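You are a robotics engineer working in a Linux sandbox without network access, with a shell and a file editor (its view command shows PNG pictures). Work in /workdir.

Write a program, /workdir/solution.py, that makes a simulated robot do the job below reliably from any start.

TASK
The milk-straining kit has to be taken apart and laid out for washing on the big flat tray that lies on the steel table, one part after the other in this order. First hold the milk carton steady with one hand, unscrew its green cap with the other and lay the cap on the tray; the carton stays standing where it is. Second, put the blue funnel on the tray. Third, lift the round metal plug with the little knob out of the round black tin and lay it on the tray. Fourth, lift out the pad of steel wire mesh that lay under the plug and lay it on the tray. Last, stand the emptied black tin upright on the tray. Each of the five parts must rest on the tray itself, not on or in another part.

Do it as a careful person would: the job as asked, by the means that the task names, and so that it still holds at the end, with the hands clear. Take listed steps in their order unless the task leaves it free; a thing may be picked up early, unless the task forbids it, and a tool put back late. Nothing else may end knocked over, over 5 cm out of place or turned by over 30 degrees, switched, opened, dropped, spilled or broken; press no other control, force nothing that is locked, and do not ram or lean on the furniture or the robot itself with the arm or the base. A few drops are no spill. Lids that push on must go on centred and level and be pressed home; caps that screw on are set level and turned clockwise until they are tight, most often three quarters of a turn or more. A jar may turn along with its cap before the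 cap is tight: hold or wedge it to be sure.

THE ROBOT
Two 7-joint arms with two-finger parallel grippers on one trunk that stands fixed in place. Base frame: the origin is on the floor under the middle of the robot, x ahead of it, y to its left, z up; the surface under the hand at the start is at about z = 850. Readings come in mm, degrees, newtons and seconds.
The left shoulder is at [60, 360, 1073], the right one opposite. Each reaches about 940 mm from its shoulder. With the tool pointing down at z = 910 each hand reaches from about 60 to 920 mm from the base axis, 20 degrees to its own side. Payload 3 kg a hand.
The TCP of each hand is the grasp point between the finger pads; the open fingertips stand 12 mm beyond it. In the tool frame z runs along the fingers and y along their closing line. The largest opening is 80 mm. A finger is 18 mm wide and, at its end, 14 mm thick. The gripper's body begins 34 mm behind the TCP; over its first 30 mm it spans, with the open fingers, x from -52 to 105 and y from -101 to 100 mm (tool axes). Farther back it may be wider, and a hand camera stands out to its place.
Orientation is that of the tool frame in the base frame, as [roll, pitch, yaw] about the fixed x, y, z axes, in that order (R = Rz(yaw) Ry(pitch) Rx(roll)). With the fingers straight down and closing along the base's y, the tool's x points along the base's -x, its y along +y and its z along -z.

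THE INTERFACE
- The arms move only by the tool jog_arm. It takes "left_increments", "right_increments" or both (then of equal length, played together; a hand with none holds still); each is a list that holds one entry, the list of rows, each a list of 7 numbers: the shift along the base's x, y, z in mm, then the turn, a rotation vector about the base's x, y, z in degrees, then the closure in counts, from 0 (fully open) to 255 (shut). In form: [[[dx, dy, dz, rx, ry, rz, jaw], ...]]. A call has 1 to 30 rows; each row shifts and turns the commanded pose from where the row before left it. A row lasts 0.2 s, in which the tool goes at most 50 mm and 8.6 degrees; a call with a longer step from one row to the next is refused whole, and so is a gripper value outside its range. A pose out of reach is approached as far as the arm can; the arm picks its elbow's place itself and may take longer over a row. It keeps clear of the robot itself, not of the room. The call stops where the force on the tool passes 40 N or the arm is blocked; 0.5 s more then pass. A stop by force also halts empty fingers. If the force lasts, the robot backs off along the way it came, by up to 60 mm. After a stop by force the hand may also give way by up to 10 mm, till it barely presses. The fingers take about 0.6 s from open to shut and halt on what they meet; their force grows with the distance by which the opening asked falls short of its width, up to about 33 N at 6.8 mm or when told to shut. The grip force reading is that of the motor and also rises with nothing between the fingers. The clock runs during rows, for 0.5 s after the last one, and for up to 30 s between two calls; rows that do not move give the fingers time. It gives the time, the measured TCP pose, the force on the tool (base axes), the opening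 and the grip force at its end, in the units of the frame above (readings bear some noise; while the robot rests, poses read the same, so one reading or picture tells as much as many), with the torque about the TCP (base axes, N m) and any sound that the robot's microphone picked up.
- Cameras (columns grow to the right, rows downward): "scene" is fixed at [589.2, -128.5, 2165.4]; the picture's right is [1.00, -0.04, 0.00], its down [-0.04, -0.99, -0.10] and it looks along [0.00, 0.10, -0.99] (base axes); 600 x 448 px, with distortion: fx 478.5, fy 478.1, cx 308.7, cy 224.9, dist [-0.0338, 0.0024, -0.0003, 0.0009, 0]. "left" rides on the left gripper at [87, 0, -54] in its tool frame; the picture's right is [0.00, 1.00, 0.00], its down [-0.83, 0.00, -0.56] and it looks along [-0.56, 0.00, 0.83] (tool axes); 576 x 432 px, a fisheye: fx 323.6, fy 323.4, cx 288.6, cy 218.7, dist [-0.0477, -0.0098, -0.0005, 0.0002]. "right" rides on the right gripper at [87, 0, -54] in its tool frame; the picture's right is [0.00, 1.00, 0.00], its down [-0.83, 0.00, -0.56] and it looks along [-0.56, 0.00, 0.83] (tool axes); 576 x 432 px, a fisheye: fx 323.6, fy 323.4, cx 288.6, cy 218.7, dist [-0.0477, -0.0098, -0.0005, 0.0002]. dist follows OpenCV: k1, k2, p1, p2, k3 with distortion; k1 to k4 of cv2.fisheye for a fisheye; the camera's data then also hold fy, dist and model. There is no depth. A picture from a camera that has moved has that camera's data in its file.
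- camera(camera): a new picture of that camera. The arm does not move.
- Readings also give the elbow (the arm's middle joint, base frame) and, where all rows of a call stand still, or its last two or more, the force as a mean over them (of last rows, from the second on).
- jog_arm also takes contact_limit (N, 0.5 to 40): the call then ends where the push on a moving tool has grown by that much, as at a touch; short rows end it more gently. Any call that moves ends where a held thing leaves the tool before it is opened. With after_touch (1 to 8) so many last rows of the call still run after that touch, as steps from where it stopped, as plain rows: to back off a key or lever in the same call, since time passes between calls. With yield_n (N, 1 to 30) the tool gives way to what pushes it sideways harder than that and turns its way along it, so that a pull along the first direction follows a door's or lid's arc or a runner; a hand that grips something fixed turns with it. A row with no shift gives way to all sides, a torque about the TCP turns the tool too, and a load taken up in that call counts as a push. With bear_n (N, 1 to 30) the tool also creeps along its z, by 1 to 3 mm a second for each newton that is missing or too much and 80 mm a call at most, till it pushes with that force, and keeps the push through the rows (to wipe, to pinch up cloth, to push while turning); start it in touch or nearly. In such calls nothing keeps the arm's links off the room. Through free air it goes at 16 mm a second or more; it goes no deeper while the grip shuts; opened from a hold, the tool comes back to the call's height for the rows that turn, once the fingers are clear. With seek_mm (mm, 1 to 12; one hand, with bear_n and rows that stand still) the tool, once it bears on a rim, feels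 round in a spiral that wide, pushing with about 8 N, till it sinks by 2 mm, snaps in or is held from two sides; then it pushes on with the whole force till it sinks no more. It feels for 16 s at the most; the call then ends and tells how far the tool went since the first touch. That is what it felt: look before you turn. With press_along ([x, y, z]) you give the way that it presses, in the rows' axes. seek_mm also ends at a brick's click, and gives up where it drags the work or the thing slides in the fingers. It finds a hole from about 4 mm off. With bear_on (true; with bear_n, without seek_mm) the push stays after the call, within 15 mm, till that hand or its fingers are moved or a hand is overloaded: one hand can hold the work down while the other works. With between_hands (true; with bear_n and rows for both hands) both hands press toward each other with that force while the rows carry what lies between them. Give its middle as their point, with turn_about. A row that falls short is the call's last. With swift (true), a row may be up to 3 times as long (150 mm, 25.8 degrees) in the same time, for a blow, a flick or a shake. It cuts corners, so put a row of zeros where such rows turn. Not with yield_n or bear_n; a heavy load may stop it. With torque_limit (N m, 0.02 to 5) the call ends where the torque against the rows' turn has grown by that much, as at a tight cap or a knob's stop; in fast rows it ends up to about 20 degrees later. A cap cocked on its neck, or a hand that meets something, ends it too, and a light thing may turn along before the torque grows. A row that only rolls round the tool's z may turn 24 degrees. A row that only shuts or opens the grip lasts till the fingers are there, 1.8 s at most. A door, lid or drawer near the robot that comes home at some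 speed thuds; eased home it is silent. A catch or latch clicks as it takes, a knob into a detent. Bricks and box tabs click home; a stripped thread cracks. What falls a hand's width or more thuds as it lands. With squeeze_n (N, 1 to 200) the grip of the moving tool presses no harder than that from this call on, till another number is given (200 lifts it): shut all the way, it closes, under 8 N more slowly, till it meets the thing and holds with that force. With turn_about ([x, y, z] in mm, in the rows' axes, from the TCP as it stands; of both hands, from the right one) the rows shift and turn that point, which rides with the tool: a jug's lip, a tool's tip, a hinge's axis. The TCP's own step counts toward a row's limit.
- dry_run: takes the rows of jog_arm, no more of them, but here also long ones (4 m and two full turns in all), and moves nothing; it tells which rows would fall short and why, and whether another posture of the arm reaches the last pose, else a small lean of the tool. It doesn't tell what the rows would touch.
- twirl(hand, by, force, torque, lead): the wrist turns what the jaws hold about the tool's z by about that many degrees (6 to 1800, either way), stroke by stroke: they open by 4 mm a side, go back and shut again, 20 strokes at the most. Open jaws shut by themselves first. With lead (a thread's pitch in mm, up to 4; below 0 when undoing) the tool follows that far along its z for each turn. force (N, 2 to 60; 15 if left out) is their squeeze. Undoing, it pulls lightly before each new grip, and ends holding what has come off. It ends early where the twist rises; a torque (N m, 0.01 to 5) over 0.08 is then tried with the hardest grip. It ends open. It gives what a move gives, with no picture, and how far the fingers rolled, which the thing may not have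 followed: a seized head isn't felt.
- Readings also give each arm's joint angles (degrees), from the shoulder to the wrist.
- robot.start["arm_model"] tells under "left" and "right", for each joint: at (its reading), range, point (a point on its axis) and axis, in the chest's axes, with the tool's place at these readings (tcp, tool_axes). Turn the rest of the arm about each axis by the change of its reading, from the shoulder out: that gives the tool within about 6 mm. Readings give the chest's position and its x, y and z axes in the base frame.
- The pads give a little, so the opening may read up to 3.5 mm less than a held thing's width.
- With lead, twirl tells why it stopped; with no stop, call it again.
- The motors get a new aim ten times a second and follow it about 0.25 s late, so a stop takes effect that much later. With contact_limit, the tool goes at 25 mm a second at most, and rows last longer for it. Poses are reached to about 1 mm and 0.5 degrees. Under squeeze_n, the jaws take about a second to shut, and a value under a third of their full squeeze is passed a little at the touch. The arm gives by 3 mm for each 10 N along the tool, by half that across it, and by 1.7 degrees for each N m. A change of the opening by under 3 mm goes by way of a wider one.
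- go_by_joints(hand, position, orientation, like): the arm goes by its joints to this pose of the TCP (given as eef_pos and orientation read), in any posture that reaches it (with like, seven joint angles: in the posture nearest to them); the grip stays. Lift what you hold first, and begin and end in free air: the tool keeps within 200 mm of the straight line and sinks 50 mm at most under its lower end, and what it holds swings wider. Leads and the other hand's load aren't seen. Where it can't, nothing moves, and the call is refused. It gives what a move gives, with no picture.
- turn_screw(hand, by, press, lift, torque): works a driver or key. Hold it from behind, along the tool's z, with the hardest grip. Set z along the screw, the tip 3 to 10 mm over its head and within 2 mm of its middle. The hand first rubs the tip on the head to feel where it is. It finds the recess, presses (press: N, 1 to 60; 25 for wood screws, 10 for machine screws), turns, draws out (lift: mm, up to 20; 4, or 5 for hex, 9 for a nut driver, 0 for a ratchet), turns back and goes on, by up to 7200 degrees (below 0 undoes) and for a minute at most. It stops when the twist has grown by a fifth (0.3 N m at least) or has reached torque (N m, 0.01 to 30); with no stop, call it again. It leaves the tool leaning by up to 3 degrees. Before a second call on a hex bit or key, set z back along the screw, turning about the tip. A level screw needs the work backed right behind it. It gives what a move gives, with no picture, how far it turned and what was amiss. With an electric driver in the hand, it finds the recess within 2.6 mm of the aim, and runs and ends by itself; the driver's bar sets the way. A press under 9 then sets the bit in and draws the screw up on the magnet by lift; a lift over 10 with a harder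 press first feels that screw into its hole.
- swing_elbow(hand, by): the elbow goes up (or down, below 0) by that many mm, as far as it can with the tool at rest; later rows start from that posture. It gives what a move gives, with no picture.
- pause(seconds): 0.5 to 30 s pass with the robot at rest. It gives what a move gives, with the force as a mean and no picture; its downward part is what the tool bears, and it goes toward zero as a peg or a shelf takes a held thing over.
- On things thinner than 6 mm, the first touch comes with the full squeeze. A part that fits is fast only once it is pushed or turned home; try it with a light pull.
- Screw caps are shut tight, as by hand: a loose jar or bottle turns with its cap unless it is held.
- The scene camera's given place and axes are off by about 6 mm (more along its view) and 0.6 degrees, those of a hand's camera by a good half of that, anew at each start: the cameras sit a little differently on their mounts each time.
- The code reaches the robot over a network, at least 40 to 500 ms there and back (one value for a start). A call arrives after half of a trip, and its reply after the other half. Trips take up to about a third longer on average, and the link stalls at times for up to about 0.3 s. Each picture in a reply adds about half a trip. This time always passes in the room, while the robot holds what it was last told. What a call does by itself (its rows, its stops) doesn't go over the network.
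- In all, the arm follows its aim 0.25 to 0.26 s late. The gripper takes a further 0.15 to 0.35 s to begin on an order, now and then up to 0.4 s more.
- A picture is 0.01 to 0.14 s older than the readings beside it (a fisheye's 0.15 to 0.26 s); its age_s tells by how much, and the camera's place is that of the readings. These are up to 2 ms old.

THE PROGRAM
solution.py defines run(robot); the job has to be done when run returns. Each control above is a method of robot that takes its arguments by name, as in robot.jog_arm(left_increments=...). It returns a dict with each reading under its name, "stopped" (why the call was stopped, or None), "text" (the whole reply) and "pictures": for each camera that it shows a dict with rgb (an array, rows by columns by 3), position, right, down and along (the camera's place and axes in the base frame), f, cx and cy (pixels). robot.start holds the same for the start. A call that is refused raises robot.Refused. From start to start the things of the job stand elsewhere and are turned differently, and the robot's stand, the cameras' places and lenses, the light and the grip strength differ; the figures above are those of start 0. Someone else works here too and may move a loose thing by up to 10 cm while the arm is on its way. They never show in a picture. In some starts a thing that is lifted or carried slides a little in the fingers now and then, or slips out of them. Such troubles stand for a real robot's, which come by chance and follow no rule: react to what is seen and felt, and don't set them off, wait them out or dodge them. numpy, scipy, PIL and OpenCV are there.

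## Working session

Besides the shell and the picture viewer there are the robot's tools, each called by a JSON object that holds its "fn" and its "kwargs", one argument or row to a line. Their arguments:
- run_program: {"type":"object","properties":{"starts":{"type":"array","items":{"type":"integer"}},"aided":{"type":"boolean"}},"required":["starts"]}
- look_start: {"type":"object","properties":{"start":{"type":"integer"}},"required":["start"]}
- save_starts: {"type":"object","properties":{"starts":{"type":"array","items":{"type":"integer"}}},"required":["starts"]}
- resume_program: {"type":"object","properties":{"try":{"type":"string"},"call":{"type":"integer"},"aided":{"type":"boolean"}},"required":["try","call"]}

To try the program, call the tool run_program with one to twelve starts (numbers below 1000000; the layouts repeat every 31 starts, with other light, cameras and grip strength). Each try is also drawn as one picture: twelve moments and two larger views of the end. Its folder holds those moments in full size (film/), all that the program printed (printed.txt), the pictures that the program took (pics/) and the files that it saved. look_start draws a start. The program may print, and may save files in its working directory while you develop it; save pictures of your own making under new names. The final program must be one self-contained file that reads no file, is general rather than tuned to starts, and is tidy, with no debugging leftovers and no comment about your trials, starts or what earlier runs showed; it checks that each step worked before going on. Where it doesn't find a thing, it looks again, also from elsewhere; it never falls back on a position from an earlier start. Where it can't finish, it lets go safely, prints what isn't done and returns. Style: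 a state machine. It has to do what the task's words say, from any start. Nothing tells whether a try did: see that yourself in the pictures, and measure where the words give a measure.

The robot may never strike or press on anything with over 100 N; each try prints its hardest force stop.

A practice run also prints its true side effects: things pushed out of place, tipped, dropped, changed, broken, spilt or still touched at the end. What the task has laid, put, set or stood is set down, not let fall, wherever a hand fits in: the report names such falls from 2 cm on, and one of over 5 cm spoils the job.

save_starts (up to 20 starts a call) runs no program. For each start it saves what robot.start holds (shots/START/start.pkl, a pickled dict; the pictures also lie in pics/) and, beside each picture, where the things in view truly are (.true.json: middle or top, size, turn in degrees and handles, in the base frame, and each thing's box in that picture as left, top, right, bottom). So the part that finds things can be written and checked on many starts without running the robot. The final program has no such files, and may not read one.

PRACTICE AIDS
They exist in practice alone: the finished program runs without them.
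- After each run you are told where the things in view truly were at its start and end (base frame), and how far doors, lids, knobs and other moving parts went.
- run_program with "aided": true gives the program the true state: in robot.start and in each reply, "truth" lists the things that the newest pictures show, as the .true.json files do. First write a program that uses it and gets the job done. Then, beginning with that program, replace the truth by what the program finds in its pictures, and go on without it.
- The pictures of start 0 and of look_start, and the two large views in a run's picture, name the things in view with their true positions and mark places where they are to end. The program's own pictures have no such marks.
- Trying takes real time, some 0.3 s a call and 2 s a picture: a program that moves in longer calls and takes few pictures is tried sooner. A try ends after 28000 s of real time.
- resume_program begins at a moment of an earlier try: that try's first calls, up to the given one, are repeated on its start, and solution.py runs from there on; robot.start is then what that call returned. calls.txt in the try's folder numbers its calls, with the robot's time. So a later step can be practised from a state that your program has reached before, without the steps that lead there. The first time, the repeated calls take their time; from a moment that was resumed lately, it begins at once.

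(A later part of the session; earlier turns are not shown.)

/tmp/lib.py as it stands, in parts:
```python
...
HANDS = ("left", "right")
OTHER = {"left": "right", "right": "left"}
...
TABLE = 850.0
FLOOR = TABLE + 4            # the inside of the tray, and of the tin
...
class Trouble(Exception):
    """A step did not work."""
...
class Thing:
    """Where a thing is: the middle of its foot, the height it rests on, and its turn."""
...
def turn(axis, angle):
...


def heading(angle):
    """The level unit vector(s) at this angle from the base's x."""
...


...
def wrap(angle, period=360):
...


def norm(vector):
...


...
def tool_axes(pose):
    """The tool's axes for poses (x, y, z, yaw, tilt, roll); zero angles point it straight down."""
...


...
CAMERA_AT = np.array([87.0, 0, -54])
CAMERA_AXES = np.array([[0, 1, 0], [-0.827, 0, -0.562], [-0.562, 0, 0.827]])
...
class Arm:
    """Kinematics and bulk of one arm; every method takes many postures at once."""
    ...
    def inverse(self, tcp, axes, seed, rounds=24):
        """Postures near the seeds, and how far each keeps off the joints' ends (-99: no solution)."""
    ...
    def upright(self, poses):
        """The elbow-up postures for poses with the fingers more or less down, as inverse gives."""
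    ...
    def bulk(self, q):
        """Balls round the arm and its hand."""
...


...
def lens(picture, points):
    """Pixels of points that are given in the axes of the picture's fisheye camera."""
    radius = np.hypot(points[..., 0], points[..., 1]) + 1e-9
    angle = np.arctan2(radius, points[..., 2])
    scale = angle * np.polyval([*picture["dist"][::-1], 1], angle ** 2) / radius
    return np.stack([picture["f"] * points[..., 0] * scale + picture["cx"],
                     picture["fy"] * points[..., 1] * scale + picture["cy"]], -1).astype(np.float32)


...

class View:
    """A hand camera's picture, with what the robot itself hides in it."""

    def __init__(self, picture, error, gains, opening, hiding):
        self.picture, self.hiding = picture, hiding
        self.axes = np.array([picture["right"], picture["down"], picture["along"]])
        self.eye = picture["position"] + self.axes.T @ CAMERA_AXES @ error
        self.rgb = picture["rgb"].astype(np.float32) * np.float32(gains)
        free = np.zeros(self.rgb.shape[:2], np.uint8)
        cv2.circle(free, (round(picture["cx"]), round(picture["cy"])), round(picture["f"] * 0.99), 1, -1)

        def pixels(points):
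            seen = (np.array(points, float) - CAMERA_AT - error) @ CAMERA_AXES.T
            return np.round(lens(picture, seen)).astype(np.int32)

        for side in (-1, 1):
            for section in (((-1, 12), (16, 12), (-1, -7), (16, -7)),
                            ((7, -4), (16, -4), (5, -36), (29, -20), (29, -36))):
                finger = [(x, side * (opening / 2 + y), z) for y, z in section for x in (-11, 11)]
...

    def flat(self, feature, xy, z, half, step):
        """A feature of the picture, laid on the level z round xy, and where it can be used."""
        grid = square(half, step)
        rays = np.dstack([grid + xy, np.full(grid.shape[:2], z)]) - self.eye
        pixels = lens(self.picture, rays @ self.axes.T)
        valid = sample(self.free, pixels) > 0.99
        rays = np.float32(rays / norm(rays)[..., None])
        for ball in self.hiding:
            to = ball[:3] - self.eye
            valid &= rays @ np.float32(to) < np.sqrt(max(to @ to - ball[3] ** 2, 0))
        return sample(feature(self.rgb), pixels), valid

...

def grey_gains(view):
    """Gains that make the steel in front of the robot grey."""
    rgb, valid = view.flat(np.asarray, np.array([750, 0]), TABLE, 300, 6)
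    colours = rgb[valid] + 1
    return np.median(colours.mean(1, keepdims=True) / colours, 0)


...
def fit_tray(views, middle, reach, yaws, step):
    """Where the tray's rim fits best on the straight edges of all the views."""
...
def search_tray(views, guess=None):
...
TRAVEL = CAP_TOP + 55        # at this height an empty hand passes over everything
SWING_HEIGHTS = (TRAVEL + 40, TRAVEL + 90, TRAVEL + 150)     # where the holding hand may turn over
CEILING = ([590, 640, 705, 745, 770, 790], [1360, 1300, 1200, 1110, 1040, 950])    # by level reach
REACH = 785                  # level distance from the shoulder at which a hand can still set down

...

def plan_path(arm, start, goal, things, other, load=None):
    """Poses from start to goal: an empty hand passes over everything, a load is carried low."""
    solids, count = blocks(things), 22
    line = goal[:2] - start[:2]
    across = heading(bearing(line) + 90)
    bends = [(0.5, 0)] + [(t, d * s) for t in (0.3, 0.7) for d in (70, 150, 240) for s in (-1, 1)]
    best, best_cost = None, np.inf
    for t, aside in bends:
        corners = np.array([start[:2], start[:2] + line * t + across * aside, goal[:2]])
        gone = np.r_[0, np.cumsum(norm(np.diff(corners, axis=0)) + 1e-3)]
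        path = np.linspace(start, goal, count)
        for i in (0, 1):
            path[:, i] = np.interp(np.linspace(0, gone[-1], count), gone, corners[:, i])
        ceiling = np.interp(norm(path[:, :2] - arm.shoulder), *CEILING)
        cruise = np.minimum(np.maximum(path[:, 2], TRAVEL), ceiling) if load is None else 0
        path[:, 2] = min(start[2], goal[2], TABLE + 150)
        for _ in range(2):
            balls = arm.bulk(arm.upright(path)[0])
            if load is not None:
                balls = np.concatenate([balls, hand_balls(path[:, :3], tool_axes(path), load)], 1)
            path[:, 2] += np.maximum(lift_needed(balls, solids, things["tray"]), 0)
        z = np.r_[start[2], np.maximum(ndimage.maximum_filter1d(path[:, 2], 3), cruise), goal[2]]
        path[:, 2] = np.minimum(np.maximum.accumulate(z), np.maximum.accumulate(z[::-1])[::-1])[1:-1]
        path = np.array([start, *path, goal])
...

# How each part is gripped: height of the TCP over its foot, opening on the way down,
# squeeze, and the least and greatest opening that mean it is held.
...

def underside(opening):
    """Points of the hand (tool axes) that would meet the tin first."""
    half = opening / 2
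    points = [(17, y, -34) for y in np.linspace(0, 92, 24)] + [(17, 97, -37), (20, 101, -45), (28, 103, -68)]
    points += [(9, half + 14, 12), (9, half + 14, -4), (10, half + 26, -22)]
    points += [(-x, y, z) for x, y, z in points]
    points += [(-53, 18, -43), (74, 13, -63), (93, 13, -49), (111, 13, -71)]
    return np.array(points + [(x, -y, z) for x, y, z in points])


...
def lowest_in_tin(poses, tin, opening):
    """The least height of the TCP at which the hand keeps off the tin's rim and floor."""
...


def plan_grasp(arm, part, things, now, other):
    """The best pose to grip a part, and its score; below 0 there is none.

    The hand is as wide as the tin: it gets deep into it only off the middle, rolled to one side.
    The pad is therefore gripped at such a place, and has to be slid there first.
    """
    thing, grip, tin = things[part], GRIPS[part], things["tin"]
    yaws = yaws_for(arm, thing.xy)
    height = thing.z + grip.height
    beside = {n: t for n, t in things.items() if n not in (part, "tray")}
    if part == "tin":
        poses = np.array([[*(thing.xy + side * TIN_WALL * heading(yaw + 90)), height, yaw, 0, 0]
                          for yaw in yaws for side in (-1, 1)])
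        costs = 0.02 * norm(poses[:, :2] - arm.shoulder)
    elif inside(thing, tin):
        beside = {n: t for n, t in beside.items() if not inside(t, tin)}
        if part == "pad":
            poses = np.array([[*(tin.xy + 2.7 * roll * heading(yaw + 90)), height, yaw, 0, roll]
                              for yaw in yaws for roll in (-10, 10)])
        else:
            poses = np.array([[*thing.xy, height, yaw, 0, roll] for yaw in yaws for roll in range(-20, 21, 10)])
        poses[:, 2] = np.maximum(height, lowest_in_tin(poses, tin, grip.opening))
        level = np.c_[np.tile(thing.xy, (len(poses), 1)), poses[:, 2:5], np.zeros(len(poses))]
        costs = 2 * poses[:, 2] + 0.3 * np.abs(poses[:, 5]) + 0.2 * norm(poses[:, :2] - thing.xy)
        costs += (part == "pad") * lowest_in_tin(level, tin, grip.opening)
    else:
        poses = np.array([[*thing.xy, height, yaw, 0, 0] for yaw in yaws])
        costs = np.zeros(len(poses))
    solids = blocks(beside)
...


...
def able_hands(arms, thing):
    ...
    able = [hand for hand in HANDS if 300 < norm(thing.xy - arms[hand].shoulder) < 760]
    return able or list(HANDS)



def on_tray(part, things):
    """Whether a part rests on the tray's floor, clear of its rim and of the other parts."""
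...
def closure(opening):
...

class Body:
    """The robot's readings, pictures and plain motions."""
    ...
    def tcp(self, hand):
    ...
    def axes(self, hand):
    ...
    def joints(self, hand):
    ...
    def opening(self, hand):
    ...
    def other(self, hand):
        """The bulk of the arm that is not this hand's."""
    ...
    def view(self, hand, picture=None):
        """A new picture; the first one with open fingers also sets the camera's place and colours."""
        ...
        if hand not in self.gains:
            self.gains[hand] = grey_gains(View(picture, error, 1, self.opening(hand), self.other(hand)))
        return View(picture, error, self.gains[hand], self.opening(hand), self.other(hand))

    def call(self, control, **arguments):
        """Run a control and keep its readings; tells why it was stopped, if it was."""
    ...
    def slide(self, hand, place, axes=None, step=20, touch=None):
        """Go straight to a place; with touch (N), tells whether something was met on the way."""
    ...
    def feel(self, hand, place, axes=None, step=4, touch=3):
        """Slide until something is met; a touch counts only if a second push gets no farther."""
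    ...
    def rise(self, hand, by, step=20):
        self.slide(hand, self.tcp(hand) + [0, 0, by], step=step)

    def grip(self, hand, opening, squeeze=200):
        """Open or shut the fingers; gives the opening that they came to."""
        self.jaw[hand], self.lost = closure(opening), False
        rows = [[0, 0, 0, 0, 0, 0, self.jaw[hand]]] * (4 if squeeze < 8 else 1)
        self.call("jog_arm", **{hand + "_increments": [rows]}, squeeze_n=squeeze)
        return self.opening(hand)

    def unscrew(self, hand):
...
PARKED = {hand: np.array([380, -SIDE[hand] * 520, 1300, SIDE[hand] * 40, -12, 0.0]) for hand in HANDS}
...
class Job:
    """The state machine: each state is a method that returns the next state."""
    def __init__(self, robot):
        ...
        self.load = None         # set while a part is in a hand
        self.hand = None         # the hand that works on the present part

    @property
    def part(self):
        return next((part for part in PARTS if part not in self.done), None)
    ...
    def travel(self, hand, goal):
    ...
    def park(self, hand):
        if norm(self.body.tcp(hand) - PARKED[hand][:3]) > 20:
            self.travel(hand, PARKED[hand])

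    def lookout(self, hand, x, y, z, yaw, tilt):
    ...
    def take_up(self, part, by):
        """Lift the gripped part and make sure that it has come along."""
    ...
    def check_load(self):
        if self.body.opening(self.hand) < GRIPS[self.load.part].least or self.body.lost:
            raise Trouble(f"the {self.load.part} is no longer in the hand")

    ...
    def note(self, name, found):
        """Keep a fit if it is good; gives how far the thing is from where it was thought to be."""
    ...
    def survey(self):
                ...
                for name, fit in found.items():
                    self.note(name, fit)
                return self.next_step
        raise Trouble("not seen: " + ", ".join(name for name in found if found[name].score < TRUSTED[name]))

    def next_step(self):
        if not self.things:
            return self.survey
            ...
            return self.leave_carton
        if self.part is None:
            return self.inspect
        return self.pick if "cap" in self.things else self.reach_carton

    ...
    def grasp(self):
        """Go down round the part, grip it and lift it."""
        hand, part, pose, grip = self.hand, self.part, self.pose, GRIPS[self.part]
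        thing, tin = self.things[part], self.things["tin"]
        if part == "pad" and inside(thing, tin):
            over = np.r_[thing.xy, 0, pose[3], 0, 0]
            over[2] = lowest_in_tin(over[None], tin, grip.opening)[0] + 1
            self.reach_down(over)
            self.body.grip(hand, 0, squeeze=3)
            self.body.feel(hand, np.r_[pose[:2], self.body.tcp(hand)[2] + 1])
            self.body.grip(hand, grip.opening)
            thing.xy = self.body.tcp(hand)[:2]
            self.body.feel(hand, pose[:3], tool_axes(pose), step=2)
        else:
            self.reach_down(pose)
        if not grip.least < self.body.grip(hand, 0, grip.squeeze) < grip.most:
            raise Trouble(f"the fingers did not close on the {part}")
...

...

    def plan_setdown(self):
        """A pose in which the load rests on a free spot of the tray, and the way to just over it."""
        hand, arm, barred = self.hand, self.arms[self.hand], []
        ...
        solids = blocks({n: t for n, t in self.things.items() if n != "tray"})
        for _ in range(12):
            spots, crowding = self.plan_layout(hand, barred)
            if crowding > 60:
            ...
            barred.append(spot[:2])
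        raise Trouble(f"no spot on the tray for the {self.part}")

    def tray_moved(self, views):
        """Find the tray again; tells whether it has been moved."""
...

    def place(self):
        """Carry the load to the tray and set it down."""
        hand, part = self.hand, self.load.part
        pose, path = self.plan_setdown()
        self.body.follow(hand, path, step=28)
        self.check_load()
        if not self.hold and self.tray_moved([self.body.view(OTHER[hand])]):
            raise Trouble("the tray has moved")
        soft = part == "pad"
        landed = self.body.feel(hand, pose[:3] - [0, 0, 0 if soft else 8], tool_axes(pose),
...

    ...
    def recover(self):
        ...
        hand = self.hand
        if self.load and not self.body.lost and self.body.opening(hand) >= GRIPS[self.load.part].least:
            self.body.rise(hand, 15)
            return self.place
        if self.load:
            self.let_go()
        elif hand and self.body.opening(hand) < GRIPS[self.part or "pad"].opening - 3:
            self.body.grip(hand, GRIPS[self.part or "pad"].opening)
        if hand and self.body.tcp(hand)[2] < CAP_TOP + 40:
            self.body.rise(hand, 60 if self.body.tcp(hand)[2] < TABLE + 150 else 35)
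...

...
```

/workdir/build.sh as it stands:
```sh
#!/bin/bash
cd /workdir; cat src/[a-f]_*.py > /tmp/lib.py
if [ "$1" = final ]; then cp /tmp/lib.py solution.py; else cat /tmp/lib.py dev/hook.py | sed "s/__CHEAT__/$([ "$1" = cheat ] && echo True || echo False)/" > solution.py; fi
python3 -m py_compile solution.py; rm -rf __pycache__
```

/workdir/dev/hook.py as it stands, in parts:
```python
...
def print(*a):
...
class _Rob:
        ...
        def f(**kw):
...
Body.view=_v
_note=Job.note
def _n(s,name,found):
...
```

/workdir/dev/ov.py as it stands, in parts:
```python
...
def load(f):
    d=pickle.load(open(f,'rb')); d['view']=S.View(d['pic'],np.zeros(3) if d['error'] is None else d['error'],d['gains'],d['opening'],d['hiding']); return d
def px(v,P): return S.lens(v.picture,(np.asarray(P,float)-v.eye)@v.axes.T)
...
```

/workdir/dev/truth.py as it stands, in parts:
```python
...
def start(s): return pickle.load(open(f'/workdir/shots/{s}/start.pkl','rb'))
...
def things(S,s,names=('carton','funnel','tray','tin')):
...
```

```bash
cd /workdir; cp -r src src_011; python3 - <<'P'
import re
def sub(f,a,b,n=1):
    s=open(f).read(); assert s.count(a)>=1,(f,a); assert n!=1 or s.count(a)==1,(f,a,s.count(a)); open(f,'w').write(s.replace(a,b))
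C='src/c_see.py'
sub(C,'''    """Pixels of points that are given in the axes of the picture's fisheye camera."""
    radius = np.hypot(points[..., 0], points[..., 1]) + 1e-9
    angle = np.arctan2(radius, points[..., 2])
    scale = angle * np.polyval([*picture["dist"][::-1], 1], angle ** 2) / radius
''','''    """Pixels of points that are given in the axes of the picture's camera."""
    radius = np.hypot(points[..., 0], points[..., 1]) + 1e-9
    if picture["model"] == "fisheye":
        spread, terms = np.arctan2(radius, points[..., 2]), picture["dist"]
    else:
        spread, terms = radius / points[..., 2], picture["dist"][:2]
    scale = spread * np.polyval([*terms[::-1], 1], spread ** 2) / radius
''')
s=open(C).read()
a=s.index('class View:'); b=s.index('    def flat(self')
s=s[:a]+'''class View:
    """A picture, with the balls of the robot that hide a part of it."""

    def __init__(self, picture, hiding, gains=1):
        self.picture, self.hiding = picture, hiding
        self.axes = np.array([picture["right"], picture["down"], picture["along"]])
        self.eye = np.array(picture["position"])
        self.rgb = picture["rgb"].astype(np.float32) * np.float32(gains)
        self.free = np.ones(self.rgb.shape[:2], np.float32)

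'''+s[b:]
a=s.index('def grey_gains')
s=s[:a]+'''class HandView(View):
    """A hand camera's picture, less its dark corners and the hand's own fingers."""

    def __init__(self, picture, hiding, gains, error, opening):
        super().__init__(picture, hiding, gains)
        self.eye += self.axes.T @ CAMERA_AXES @ error
        self.free[:] = 0
        cv2.circle(self.free, (round(picture["cx"]), round(picture["cy"])), round(picture["f"] * 0.99), 1, -1)

        def pixels(points):
            seen = (np.array(points, float) - CAMERA_AT - error) @ CAMERA_AXES.T
            return np.round(lens(picture, seen)).astype(np.int32)

        for side in (-1, 1):
            for section in (((-1, 12), (16, 12), (-1, -7), (16, -7)),
                            ((7, -4), (16, -4), (5, -36), (29, -20), (29, -36))):
                finger = [(x, side * (opening / 2 + y), z) for y, z in section for x in (-11, 11)]
                cv2.fillConvexPoly(self.free, cv2.convexHull(pixels(finger)), 0)
        body = pixels([(18, y, -31) for y in np.linspace(-160, 160, 17)])
        cv2.fillPoly(self.free, [np.r_[body, [[999, 999], [-999, 999]]].astype(np.int32)], 0)


'''+s[a:]
open(C,'w').write(s)
E='src/e_body.py'
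sub(E,'''grey_gains(View(picture, error, 1, self.opening(hand), self.other(hand)))
        return View(picture, error, self.gains[hand], self.opening(hand), self.other(hand))
''','''grey_gains(HandView(picture, self.other(hand), 1, error, self.opening(hand)))
        return HandView(picture, self.other(hand), self.gains[hand], error, self.opening(hand))

    def overview(self):
        """A new picture of the fixed camera."""
        picture = self.robot.camera(camera="scene")["pictures"]["scene"]
        return View(picture, np.concatenate([self.other(hand) for hand in HANDS]))
''')
sub(E,'''        self.slide(hand, self.tcp(hand) + [0, 0, by], step=step)
''','''        """Go straight up by that much, or as far as the arm reaches."""
        places = self.tcp(hand) + np.outer(np.linspace(by, 0, 7), [0, 0, 1])
        slack = self.arms[hand].inverse(places, self.axes(hand), [self.joints(hand)] * 7)[1]
        self.slide(hand, places[np.argmax(np.r_[slack[:-1], 1] > 0)], step=step)
''')
sub(E,'''        rows = [[0, 0, 0, 0, 0, 0, self.jaw[hand]]] * (4 if squeeze < 8 else 1)
        self.call("jog_arm", **{hand + "_increments": [rows]}, squeeze_n=squeeze)
        return self.opening(hand)
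''','''        self.call("jog_arm", **{hand + "_increments": [[[0] * 6 + [self.jaw[hand]]]]}, squeeze_n=squeeze)
        return self.opening(hand)

    def holds(self, hand, least, most):
        """Whether the fingers press on something of such a width."""
        return least < self.opening(hand) < most and self.reading[hand + "_grip_force"] > 0.6 and not self.lost
''')
D='src/d_plan.py'
sub(D,'CEILING = ([590, 640, 705, 745, 770, 790], [1360, 1300, 1200, 1110, 1040, 950])    # by level reach\n','')
sub(D,'''        ceiling = np.interp(norm(path[:, :2] - arm.shoulder), *CEILING)
        cruise = np.minimum(np.maximum(path[:, 2], TRAVEL), ceiling) if load is None else 0
''','''        cruise = highest(arm, path, np.maximum(path[:, 2], TRAVEL)) if load is None else 0
''')
sub(D,'''def plan_path(''','''def highest(arm, path, heights):
    """These heights along a path, lowered where the arm does not reach them."""
    poses = np.repeat(path[None], 8, 0)
    poses[..., 2] = heights - np.arange(8)[:, None] * 35
    slack = arm.upright(poses.reshape(-1, 6))[1].reshape(8, -1)
    return np.where(slack > 3, poses[..., 2], TABLE).max(0)


def plan_path(''')
s=open(D).read()
a=s.index('# How each part is gripped'); b=s.index('def underside')
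s=s[:a]+'''# How each part is gripped: height of the TCP over its foot, opening on the way down, opening to
# shut to (the springy pad would jump out of a narrow one), squeeze, and the widths that mean it is held.
Grip = namedtuple("Grip", "height opening shut squeeze widths")
GRIPS = {"cap": Grip(14, 56, 0, 25, (20, 31)), "funnel": Grip(102, 60, 0, 25, (9, 24)),
         "plug": Grip(23, 50, 0, 30, (12, 24)), "pad": Grip(19, 80, 56, 200, (50, 70)),
         "tin": Grip(50, 44, 0, 200, (1.5, 12))}


'''+s[b:]
open(D,'w').write(s)
sub(D,'''    The hand is as wide as the tin: it gets deep into it only off the middle, rolled to one side.
    The pad is therefore gripped at such a place, and has to be slid there first.
''','''    The hand is as wide as the tin: it gets deep into it only off the middle, rolled to one side.
''')
s=open(D).read()
a=s.index('        if part == "pad":\n'); b=s.index('    else:\n        poses = np.array([[*thing.xy, height, yaw, 0, 0]')
s=s[:a]+'''        rolls = (0,) if part == "pad" else range(-20, 21, 10)
        poses = np.array([[*thing.xy, height, yaw, 0, roll] for yaw in yaws for roll in rolls])
        poses[:, 2] = np.maximum(height, lowest_in_tin(poses, tin, grip.opening) - 3)
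        costs = 2 * poses[:, 2] + 0.3 * np.abs(poses[:, 5])
'''+s[b:]
s=s.replace('list(HANDS)\n\n\n\n','list(HANDS)\n\n\n')
open(D,'w').write(s)
F='src/f_job.py'
sub(F,'''        self.hand = None         # the hand that works on the present part
''','''        self.hand = None         # the hand that works on the present part
        self.pose = None         # the pose in which that hand is to grip it
        self.tray_mark = None    # the tray as the fixed camera sees it
''')
sub(F,'''        if norm(self.body.tcp(hand) - PARKED[hand][:3]) > 20:
            self.travel(hand, PARKED[hand])
''','''        pose = PARKED[hand]
        if self.load and self.load.hand == hand:
            pose = np.r_[pose[:2], TRAVEL, pose[3], self.body.pose(hand)[4:]]
        if norm(self.body.tcp(hand) - pose[:3]) > 20:
            self.travel(hand, pose)
''')
sub(F,'''        if self.body.opening(self.hand) < GRIPS[self.load.part].least or self.body.lost:
''','''        if not self.body.holds(self.hand, *GRIPS[self.load.part].widths):
''')
sub(F,'''                    self.note(name, fit)
                return self.next_step
''','''                    self.note(name, fit)
                for hand in HANDS:
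                    self.park(hand)
                self.tray_mark = search_tray([self.body.overview()], self.things["tray"]).thing
                return self.next_step
''')
sub(F,'''        if self.part is None:
            return self.inspect
''','''        if self.load:
            return self.place
        if self.part is None:
            return self.inspect
''')
s=open(F).read()
a=s.index('        hand, part, pose, grip = self.hand, self.part, self.pose, GRIPS[self.part]'); b=s.index('    def plan_setdown')
s=s[:a]+'''        hand, part, pose, grip = self.hand, self.part, self.pose, GRIPS[self.part]
        self.body.jaw[hand] = closure(grip.opening)
        self.body.slide(hand, np.r_[pose[:2], self.body.tcp(hand)[2] - 10], tool_axes(pose), step=3)
        if self.body.feel(hand, pose[:3], tool_axes(pose)) and self.body.tcp(hand)[2] > pose[2] + 12:
            raise Trouble(f"the fingers met something over the {part}")
        self.body.grip(hand, grip.shut, grip.squeeze)
        if not self.body.holds(hand, *grip.widths):
            raise Trouble(f"the fingers did not close on the {part}")
        if part == "plug" and self.things[part].z > FLOOR:
            self.things["pad"].xy = self.things[part].xy
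        self.take_up(part, 25)
        return self.place

'''+s[b:]
a=s.index('    def tray_moved'); b=s.index('    def place(self)')
s=s[:a]+'''    def tray_moved(self):
        """Look at the tray with the fixed camera; if it has been moved, so has what lies on it."""
        views, mark, tray = [self.body.overview()], self.tray_mark, self.things["tray"]
        if mark is None:
            return False
        stayed, found = fit_tray(views, mark.xy, 12, mark.yaw + np.arange(-2, 3), 4), search_tray(views, mark)
        if found.score < 1.3 * stayed.score + 0.03:
            return False
        shift, twist = found.thing.xy - mark.xy, wrap(found.thing.yaw - mark.yaw, 180)
        for part in self.done:
            self.things[part].xy = tray.xy + shift + turn("z", twist)[:2, :2] @ (self.things[part].xy - tray.xy)
        self.things["tray"], self.tray_mark = Thing(tray.xy + shift, TABLE, tray.yaw + twist), found.thing
        return True

'''+s[b:]
open(F,'w').write(s)
sub(F,'''        """A pose in which the load rests on a free spot of the tray, and the way to just over it."""''','''        """A pose in which the load rests on a free spot of the tray, and the way to just over it, if any."""''')
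sub(F,'        for _ in range(12):\n            spots','        for _ in range(2 if self.hold else 12):\n            spots')
sub(F,'''        raise Trouble(f"no spot on the tray for the {self.part}")
''','''        return None, None
''')
sub(F,'''        pose, path = self.plan_setdown()
''','''        pose, path = self.plan_setdown()
        if path is None and self.hold:
            return self.leave_carton
        if path is None:
            raise Trouble(f"no spot on the tray for the {part}")
''')
sub(F,'if not self.hold and self.tray_moved([self.body.view(OTHER[hand])]):','if self.tray_moved():')
sub(F,'''        if self.load and not self.body.lost and self.body.opening(hand) >= GRIPS[self.load.part].least:''','''        if self.load and self.body.holds(hand, *GRIPS[self.load.part].widths):''')
sub('dev/ov.py',"S.View(d['pic'],np.zeros(3) if d['error'] is None else d['error'],d['gains'],d['opening'],d['hiding'])","S.HandView(d['pic'],d['hiding'],d['gains'],np.zeros(3) if d['error'] is None else d['error'],d['opening'])")
sub('dev/hook.py','_note=Job.note','''_over=Body.overview
def _o(s):
    v=_over(s); _pk.dump(dict(pic=v.picture,hiding=v.hiding,truth=dict(_T)),open(f"s{_C['n']:03d}_{_C.get('state')}_{_C['job'].part}.pkl",'wb')); return v
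Body.overview=_o
_note=Job.note''')
P
./build.sh; cat > dev/t_scene.py <<'P'
import sys; sys.path[:0]=['/tmp','/workdir/dev']
from lib import *
import truth as T, lib
np.set_printoptions(precision=1,suppress=True)
r=np.random.default_rng(0)
for s in range(31):
    st=T.start(s); arms={h:Arm(st,h) for h in HANDS}
    v=View(st['pictures']['scene'],np.concatenate([arms[h].bulk(st[h+'_joint angles'])[0] for h in HANDS]))
    t=T.things(lib,s)['tray']; f=search_tray([v],t)
    out=[]
    for k in range(3):
        m=Thing(f.thing.xy+r.uniform(40,100)*heading(r.uniform(0,360)),TABLE,f.thing.yaw+r.uniform(-10,10))
        stayed=fit_tray([v],m.xy,12,m.yaw+np.arange(-2,3),4); out.append(round(stayed.score,2))
    print(s,f'{f.score:.2f}',f.thing.xy-t.xy,f'{wrap(f.thing.yaw-t.yaw,180):.1f}',f'{fit_tray([v],f.thing.xy,12,f.thing.yaw+np.arange(-2,3),4).score:.2f}',out)
P
time python3 dev/t_scene.py
```

```text
0 0.61 [-12.3   1.5] -1.0 0.61 [0.09, 0.26, 0.11]
1 0.67 [-23.4   5. ] -1.0 0.67 [0.01, 0.34, 0.06]
2 0.60 [-13.1  -9.6] 0.0 0.60 [0.18, 0.19, 0.08]
3 0.68 [ -2.  -23.8] 0.0 0.68 [0.16, 0.23, 0.26]
4 0.55 [-1.1 11.9] 0.0 0.54 [0.14, 0.06, 0.0]
5 0.55 [-21.2  28.2] -1.0 0.55 [0.24, 0.38, 0.18]
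6 0.65 [12. 36.] 1.5 0.64 [0.12, 0.21, 0.21]
7 0.59 [-1.  13.4] 0.5 0.59 [0.05, 0.32, 0.23]
8 0.53 [ 9.2 12.7] -0.5 0.51 [0.21, 0.16, 0.3]
9 0.61 [-15.8  -4.7] 0.0 0.61 [0.34, 0.12, 0.03]
10 0.54 [-25.8  -6.6] 1.5 0.55 [0.01, 0.06, 0.21]
11 0.54 [1.6 3.5] -0.5 0.54 [0.23, 0.05, 0.09]
12 0.59 [-23.   -4.6] 0.0 0.58 [0.3, 0.2, 0.24]
13 0.46 [-16.9  -7.4] -1.0 0.45 [0.11, 0.05, 0.22]
14 0.62 [4.7 1. ] 0.0 0.62 [0.21, 0.19, 0.18]
15 0.61 [-12.5  17.6] 0.5 0.61 [0.18, 0.01, 0.16]
16 0.54 [-18.7 -12.4] -1.0 0.54 [0.09, 0.0, 0.2]
17 0.59 [5.3 9.1] 0.0 0.59 [0.2, 0.0, 0.17]
18 0.63 [-8.5  1.9] -1.0 0.63 [0.29, 0.13, 0.34]
19 0.54 [22.5 12.5] -2.0 0.54 [0.1, 0.14, 0.0]
20 0.62 [ -5.1 -15.5] 1.0 0.61 [0.19, 0.14, 0.13]
21 0.63 [-15.5   6.6] 0.5 0.63 [0.21, 0.13, 0.15]
22 0.55 [ 3.1 14.8] 1.0 0.54 [0.2, 0.43, 0.27]
23 0.47 [15.8 23.2] 0.0 0.47 [0.35, 0.18, 0.1]
24 0.58 [-1.4 13.5] 1.0 0.58 [0.09, 0.09, 0.14]
25 0.51 [-21.4  10.3] -0.5 0.51 [0.18, 0.13, 0.2]
26 0.67 [-3.4  6.4] 0.0 0.67 [0.31, 0.2, 0.31]
27 0.66 [-3.9 -0.2] -0.5 0.66 [0.26, 0.12, 0.05]
28 0.56 [-6.3 -5.4] 0.0 0.56 [0.24, 0.03, 0.22]
29 0.60 [-4.2  6.4] 0.0 0.60 [0.26, 0.05, 0.22]
30 0.61 [ -0.8 -16.3] -0.5 0.62 [0.08, 0.13, 0.08]
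real	0m11.349s
user	0m10.813s
sys	0m0.822s
```

```bash
cd /workdir; python3 - <<'P'
def sub(f,a,b):
    s=open(f).read(); assert s.count(a)==1,(f,a,s.count(a)); open(f,'w').write(s.replace(a,b))
F='src/f_job.py'
sub(F,'''                for hand in HANDS:
                    self.park(hand)
                self.tray_mark''','''                self.tray_mark''')
sub(F,'1.3 * stayed.score + 0.03','1.15 * stayed.score + 0.02')
P
./build.sh; python3 -m pyflakes /tmp/lib.py 2>&1 | head
```

```text
python3.13: No module named pyflakes
```

{"fn": "run_program", "kwargs": {
  "starts": [2,3,7,9,12,13,14,15,16,17,18,19],
  "aided": true
}}

```text
start 2: the program ran to its end; ended at 306 s after 130 calls; force stops 0; side effects: none; picture: runs/014_start2/film.png
truly, at the start (base frame, mm): long life milk carton middle [485.0, -154.0, 951.0], turned 163.0 degrees; funnel middle [314.0, -240.0, 912.0], turned -83.0 degrees; baking tray middle [750.0, -60.0, 860.0], turned -90.0 degrees; plug middle [370.0, 200.0, 902.0], turned -90.0 degrees; steel scourer middle [370.0, 200.0, 871.0], turned -90.0 degrees; cake tin middle [370.0, 200.0, 887.0], turned -90.0 degrees; lid middle [485.0, -154.0, 1051.0], turned 163.0 degrees
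truly, at the end (base frame, mm): long life milk carton middle [485.0, -154.0, 951.0], turned 163.0 degrees; funnel middle [789.0, 93.0, 916.0], turned -80.0 degrees; baking tray middle [750.0, -60.0, 860.0], turned -90.0 degrees; plug middle [643.0, -5.0, 867.0], turned -49.0 degrees; steel scourer middle [693.0, -271.0, 871.0], turned -82.0 degrees; cake tin middle [789.0, -121.0, 891.0], turned -34.0 degrees; deep steel basin middle [452.0, -540.0, 889.0], turned -90.0 degrees
grasp (pad): the part slipped from the right hand
All five parts lie on the tray.
END {'funnel', 'cap', 'plug', 'pad', 'tin'}

start 3: the program ran to its end; ended at 286 s after 124 calls; force stops 0; side effects: none; picture: runs/014_start3/film.png
truly, at the start (base frame, mm): long life milk carton middle [318.0, -73.0, 951.0], turned 19.0 degrees; funnel middle [337.0, -244.0, 912.0], turned -109.0 degrees; baking tray middle [848.0, -47.0, 860.0], turned -10.0 degrees; plug middle [370.0, 250.0, 902.0], turned -90.0 degrees; steel scourer middle [370.0, 250.0, 871.0], turned -90.0 degrees; cake tin middle [370.0, 250.0, 887.0], turned -90.0 degrees; lid middle [318.0, -73.0, 1051.0], turned 19.0 degrees
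truly, at the end (base frame, mm): long life milk carton middle [318.0, -75.0, 951.0], turned 19.0 degrees; funnel middle [646.0, -92.0, 916.0], turned -111.0 degrees; baking tray middle [848.0, -47.0, 860.0], turned -10.0 degrees; plug middle [655.0, 100.0, 867.0], turned -96.0 degrees; steel scourer middle [771.0, 57.0, 871.0], turned -96.0 degrees; cake tin middle [887.0, -104.0, 891.0], turned -170.0 degrees; deep steel basin middle [452.0, -490.0, 889.0], turned -90.0 degrees
pick (tin): the right arm fell short
All five parts lie on the tray.
END {'cap', 'funnel', 'tin', 'pad', 'plug'}

start 7: the program ran to its end; ended at 303 s after 130 calls; force stops 0; side effects: none; picture: runs/014_start7/film.png
truly, at the start (base frame, mm): long life milk carton middle [462.0, 36.0, 951.0], turned 160.0 degrees; funnel middle [362.0, -173.0, 912.0], turned 13.0 degrees; baking tray middle [916.0, -54.0, 860.0], turned 172.0 degrees; plug middle [370.0, 250.0, 902.0], turned -90.0 degrees; steel scourer middle [370.0, 250.0, 871.0], turned -90.0 degrees; cake tin middle [370.0, 250.0, 887.0], turned -90.0 degrees; lid middle [462.0, 36.0, 1051.0], turned 160.0 degrees; pastry brush middle [620.0, 400.0, 855.0], turned -78.0 degrees; deep steel basin middle [452.0, -490.0, 889.0], turned -90.0 degrees
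truly, at the end (base frame, mm): long life milk carton middle [462.0, 36.0, 951.0], turned 160.0 degrees; funnel middle [708.0, -136.0, 916.0], turned 15.0 degrees; baking tray middle [916.0, -54.0, 860.0], turned 172.0 degrees; plug middle [694.0, 18.0, 867.0], turned -84.0 degrees; steel scourer middle [787.0, 77.0, 871.0], turned -61.0 degrees; cake tin middle [906.0, -112.0, 891.0], turned -123.0 degrees; deep steel basin middle [452.0, -490.0, 889.0], turned -90.0 degrees
grasp (pad): the part slipped from the left hand
All five parts lie on the tray.
END {'cap', 'tin', 'funnel', 'plug', 'pad'}

start 9: the program ran to its end; ended at 334 s after 138 calls; force stops 0; side effects: none; picture: runs/014_start9/film.png
truly, at the start (base frame, mm): long life milk carton middle [377.0, 9.0, 951.0], turned 146.0 degrees; funnel middle [379.0, -221.0, 912.0], turned 18.0 degrees; baking tray middle [832.0, -128.0, 860.0], turned 11.0 degrees; plug middle [370.0, 200.0, 902.0], turned -90.0 degrees; steel scourer middle [370.0, 200.0, 871.0], turned -90.0 degrees; cake tin middle [370.0, 200.0, 887.0], turned -90.0 degrees; lid middle [377.0, 9.0, 1051.0], turned 146.0 degrees; pastry brush middle [620.0, 350.0, 855.0], turned -78.0 degrees
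truly, at the end (base frame, mm): long life milk carton middle [378.0, 10.0, 951.0], turned 146.0 degrees; funnel middle [645.0, -124.0, 916.0], turned 14.0 degrees; baking tray middle [832.0, -128.0, 860.0], turned 11.0 degrees; plug middle [641.0, -287.0, 867.0], turned -79.0 degrees; steel scourer middle [778.0, -243.0, 871.0], turned -97.0 degrees; cake tin middle [876.0, -76.0, 891.0], turned -71.0 degrees; deep steel basin middle [452.0, -540.0, 889.0], turned -90.0 degrees
pick (funnel): the funnel has moved
grasp (pad): the part slipped from the right hand
All five parts lie on the tray.
END {'plug', 'tin', 'funnel', 'pad', 'cap'}

start 12: the program ran to its end; ended at 373 s after 168 calls; force stops 0; side effects: none; picture: runs/014_start12/film.png
truly, at the start (base frame, mm): long life milk carton middle [532.0, 97.0, 951.0], turned -82.0 degrees; funnel middle [311.0, -266.0, 912.0], turned -16.0 degrees; baking tray middle [912.0, -59.0, 860.0], turned 98.0 degrees; plug middle [370.0, 250.0, 902.0], turned -90.0 degrees; steel scourer middle [370.0, 250.0, 871.0], turned -90.0 degrees; cake tin middle [370.0, 250.0, 887.0], turned -90.0 degrees; lid middle [532.0, 97.0, 1051.0], turned -82.0 degrees; pastry brush middle [620.0, 400.0, 855.0], turned -78.0 degrees; deep steel basin middle [452.0, -490.0, 889.0], turned -90.0 degrees
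truly, at the end (base frame, mm): long life milk carton middle [532.0, 97.0, 951.0], turned -82.0 degrees; funnel middle [813.0, 112.0, 916.0], turned -11.0 degrees; baking tray middle [909.0, -61.0, 860.0], turned 98.0 degrees; plug middle [808.0, -310.0, 867.0], turned -89.0 degrees; steel scourer middle [798.0, -105.0, 871.0], turned -101.0 degrees; cake tin middle [925.0, -202.0, 891.0], turned -124.0 degrees; deep steel basin middle [452.0, -490.0, 889.0], turned -90.0 degrees
grasp (pad): the part slipped from the right hand
grasp (pad): the part slipped from the right hand
grasp (pad): the part slipped from the right hand
grasp (pad): the part slipped from the right hand
All five parts lie on the tray.
END {'cap', 'tin', 'funnel', 'pad', 'plug'}

start 13: the program ran to its end; ended at 291 s after 120 calls; force stops 0; side effects: none; picture: runs/014_start13/film.png
truly, at the start (base frame, mm): long life milk carton middle [328.0, 17.0, 951.0], turned -177.0 degrees; funnel middle [393.0, -201.0, 912.0], turned 112.0 degrees; baking tray middle [800.0, -10.0, 860.0], turned -90.0 degrees; plug middle [420.0, 250.0, 902.0], turned -90.0 degrees; steel scourer middle [420.0, 250.0, 871.0], turned -90.0 degrees; cake tin middle [420.0, 250.0, 887.0], turned -90.0 degrees; lid middle [328.0, 17.0, 1051.0], turned -177.0 degrees; pastry brush middle [670.0, 400.0, 855.0], turned -78.0 degrees
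truly, at the end (base frame, mm): long life milk carton middle [328.0, 16.0, 951.0], turned -177.0 degrees; funnel middle [799.0, -177.0, 916.0], turned 118.0 degrees; baking tray middle [800.0, -10.0, 860.0], turned -90.0 degrees; plug middle [679.0, 201.0, 867.0], turned -88.0 degrees; steel scourer middle [700.0, -27.0, 871.0], turned -88.0 degrees; cake tin middle [851.0, 133.0, 891.0], turned -52.0 degrees; deep steel basin middle [502.0, -490.0, 889.0], turned -90.0 degrees
All five parts lie on the tray.
END {'funnel', 'pad', 'plug', 'cap', 'tin'}

start 14: the program ran to its end; ended at 394 s after 181 calls; force stops 0; side effects: none; picture: runs/014_start14/film.png
truly, at the start (base frame, mm): long life milk carton middle [523.0, 14.0, 951.0], turned 158.0 degrees; funnel middle [462.0, -213.0, 912.0], turned 63.0 degrees; baking tray middle [800.0, -60.0, 860.0], turned -90.0 degrees; plug middle [420.0, 200.0, 902.0], turned -90.0 degrees; steel scourer middle [420.0, 200.0, 871.0], turned -90.0 degrees; cake tin middle [420.0, 200.0, 887.0], turned -90.0 degrees; lid middle [523.0, 14.0, 1051.0], turned 158.0 degrees; pastry brush middle [670.0, 350.0, 855.0], turned -78.0 degrees
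truly, at the end (base frame, mm): long life milk carton middle [523.0, 14.0, 951.0], turned 158.0 degrees; funnel middle [823.0, -230.0, 916.0], turned 68.0 degrees; baking tray middle [800.0, -60.0, 860.0], turned -90.0 degrees; plug middle [673.0, 156.0, 867.0], turned -85.0 degrees; steel scourer middle [708.0, -62.0, 871.0], turned -78.0 degrees; cake tin middle [844.0, 89.0, 891.0], turned -40.0 degrees; deep steel basin middle [502.0, -539.0, 889.0], turned -90.0 degrees
grasp (pad): the part slipped from the left hand
grasp (pad): the part slipped from the left hand
grasp (pad): the part slipped from the left hand
grasp (pad): the fingers did not close on the pad
grasp (pad): the part slipped from the left hand
grasp (pad): the fingers did not close on the pad
All five parts lie on the tray.
END {'pad', 'plug', 'funnel', 'cap', 'tin'}

start 15: the program ran to its end; ended at 267 s after 118 calls; force stops 0; side effects: none; picture: runs/014_start15/film.png
truly, at the start (base frame, mm): long life milk carton middle [322.0, -20.0, 951.0], turned 136.0 degrees; funnel middle [349.0, -179.0, 912.0], turned -81.0 degrees; baking tray middle [838.0, -94.0, 860.0], turned 0.0 degrees; plug middle [420.0, 250.0, 902.0], turned -90.0 degrees; steel scourer middle [420.0, 250.0, 871.0], turned -90.0 degrees; cake tin middle [420.0, 250.0, 887.0], turned -90.0 degrees; lid middle [322.0, -20.0, 1051.0], turned 136.0 degrees
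truly, at the end (base frame, mm): long life milk carton middle [322.0, -20.0, 951.0], turned 135.0 degrees; funnel middle [652.0, -209.0, 916.0], turned -84.0 degrees; baking tray middle [838.0, -94.0, 860.0], turned 0.0 degrees; plug middle [626.0, 4.0, 867.0], turned -90.0 degrees; steel scourer middle [722.0, -40.0, 871.0], turned -90.0 degrees; cake tin middle [895.0, -133.0, 891.0], turned -175.0 degrees; deep steel basin middle [502.0, -490.0, 889.0], turned -90.0 degrees
All five parts lie on the tray.
END {'tin', 'pad', 'cap', 'funnel', 'plug'}

start 16: the program ran to its end; ended at 451 s after 172 calls; force stops 0; side effects: none; picture: runs/014_start16/film.png
truly, at the start (base frame, mm): long life milk carton middle [371.0, -72.0, 951.0], turned 156.0 degrees; funnel middle [497.0, -225.0, 912.0], turned 96.0 degrees; baking tray middle [838.0, -128.0, 860.0], turned 92.0 degrees; plug middle [370.0, 250.0, 902.0], turned -90.0 degrees; steel scourer middle [370.0, 250.0, 871.0], turned -90.0 degrees; cake tin middle [370.0, 250.0, 887.0], turned -90.0 degrees; lid middle [371.0, -72.0, 1051.0], turned 156.0 degrees; pastry brush middle [620.0, 400.0, 855.0], turned -78.0 degrees; deep steel basin middle [452.0, -490.0, 889.0], turned -90.0 degrees
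truly, at the end (base frame, mm): long life milk carton middle [371.0, -72.0, 951.0], turned 156.0 degrees; funnel middle [813.0, -296.0, 916.0], turned 99.0 degrees; baking tray middle [838.0, -128.0, 860.0], turned 92.0 degrees; plug middle [719.0, 74.0, 867.0], turned -101.0 degrees; steel scourer middle [367.0, 239.0, 871.0], turned -100.0 degrees; cake tin middle [372.0, 249.0, 887.0], turned -90.0 degrees; deep steel basin middle [452.0, -490.0, 889.0], turned -90.0 degrees
pick (pad): the right arm fell short
grasp (pad): the part slipped from the right hand
grasp (pad): the fingers did not close on the pad
grasp (pad): the part slipped from the right hand
grasp (pad): the fingers did not close on the pad
grasp (pad): the part slipped from the right hand
grasp (pad): the pad is no longer in the hand
grasp (pad): the part slipped from the right hand
grasp (pad): the pad is no longer in the hand
Not laid on the tray: pad, tin
END {'funnel', 'plug', 'cap'}

start 17: the program ran to its end; ended at 243 s after 116 calls; force stops 0; side effects: steel scourer was dropped, not set down; picture: runs/014_start17/film.png
truly, at the start (base frame, mm): long life milk carton middle [451.0, 65.0, 951.0], turned 125.0 degrees; funnel middle [278.0, -207.0, 912.0], turned -95.0 degrees; baking tray middle [872.0, 0.0, 860.0], turned -173.0 degrees; plug middle [370.0, 250.0, 902.0], turned -90.0 degrees; steel scourer middle [370.0, 250.0, 871.0], turned -90.0 degrees; cake tin middle [370.0, 250.0, 887.0], turned -90.0 degrees; lid middle [451.0, 65.0, 1051.0], turned 125.0 degrees; pastry brush middle [620.0, 400.0, 855.0], turned -78.0 degrees
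truly, at the end (base frame, mm): long life milk carton middle [451.0, 65.0, 951.0], turned 125.0 degrees; funnel middle [681.0, 55.0, 916.0], turned -90.0 degrees; baking tray middle [872.0, 0.0, 860.0], turned -173.0 degrees; plug middle [807.0, 126.0, 867.0], turned 118.0 degrees; steel scourer middle [526.0, 189.0, 867.0], turned -128.0 degrees; cake tin middle [370.0, 250.0, 887.0], turned -90.0 degrees; deep steel basin middle [452.0, -490.0, 889.0], turned -90.0 degrees
pick (funnel): the funnel has moved
place (pad): the part slipped from the right hand
pick (pad): the pad was not where it had been
pick (pad): neither hand can get at the pad
pick (pad): neither hand can get at the pad
pick (pad): neither hand can get at the pad
pick (pad): neither hand can get at the pad
pick (pad): neither hand can get at the pad
pick (pad): neither hand can get at the pad
pick (pad): neither hand can get at the pad
Not laid on the tray: pad, tin
END {'cap', 'funnel', 'plug'}

start 18: the program ran to its end; ended at 363 s after 163 calls; force stops 0; side effects: none; picture: runs/014_start18/film.png
truly, at the start (base frame, mm): long life milk carton middle [478.0, -136.0, 951.0], turned 135.0 degrees; funnel middle [434.0, -289.0, 912.0], turned 174.0 degrees; baking tray middle [854.0, -34.0, 860.0], turned 2.0 degrees; plug middle [420.0, 200.0, 902.0], turned -90.0 degrees; steel scourer middle [420.0, 200.0, 871.0], turned -90.0 degrees; cake tin middle [420.0, 200.0, 887.0], turned -90.0 degrees; lid middle [478.0, -136.0, 1051.0], turned 135.0 degrees; pastry brush middle [670.0, 350.0, 855.0], turned -78.0 degrees
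truly, at the end (base frame, mm): long life milk carton middle [478.0, -137.0, 951.0], turned 135.0 degrees; funnel middle [654.0, 58.0, 916.0], turned 168.0 degrees; baking tray middle [854.0, -34.0, 860.0], turned 2.0 degrees; plug middle [718.0, -74.0, 867.0], turned -84.0 degrees; steel scourer middle [799.0, 50.0, 871.0], turned -68.0 degrees; cake tin middle [895.0, -91.0, 891.0], turned -144.0 degrees; deep steel basin middle [502.0, -540.0, 889.0], turned -90.0 degrees
grasp (pad): the pad is no longer in the hand
grasp (pad): the pad is no longer in the hand
grasp (pad): the pad is no longer in the hand
grasp (pad): the pad is no longer in the hand
All five parts lie on the tray.
END {'plug', 'tin', 'pad', 'cap', 'funnel'}

start 19: the program ran to its end; ended at 281 s after 120 calls; force stops 0; side effects: none; picture: runs/014_start19/film.png
truly, at the start (base frame, mm): long life milk carton middle [412.0, 6.0, 951.0], turned 135.0 degrees; funnel middle [372.0, -183.0, 912.0], turned -160.0 degrees; baking tray middle [865.0, -79.0, 860.0], turned -155.0 degrees; plug middle [370.0, 200.0, 902.0], turned -90.0 degrees; steel scourer middle [370.0, 200.0, 871.0], turned -90.0 degrees; cake tin middle [370.0, 200.0, 887.0], turned -90.0 degrees; lid middle [412.0, 6.0, 1051.0], turned 135.0 degrees; pastry brush middle [620.0, 350.0, 855.0], turned -78.0 degrees; deep steel basin middle [452.0, -540.0, 889.0], turned -90.0 degrees
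truly, at the end (base frame, mm): long life milk carton middle [412.0, 5.0, 951.0], turned 135.0 degrees; funnel middle [644.0, -72.0, 916.0], turned -162.0 degrees; baking tray middle [865.0, -79.0, 860.0], turned -155.0 degrees; plug middle [810.0, -208.0, 867.0], turned -95.0 degrees; steel scourer middle [714.0, -256.0, 871.0], turned -97.0 degrees; cake tin middle [884.0, -52.0, 891.0], turned -99.0 degrees; deep steel basin middle [452.0, -540.0, 889.0], turned -90.0 degrees
All five parts lie on the tray.
END {'plug', 'funnel', 'cap', 'pad', 'tin'}
```

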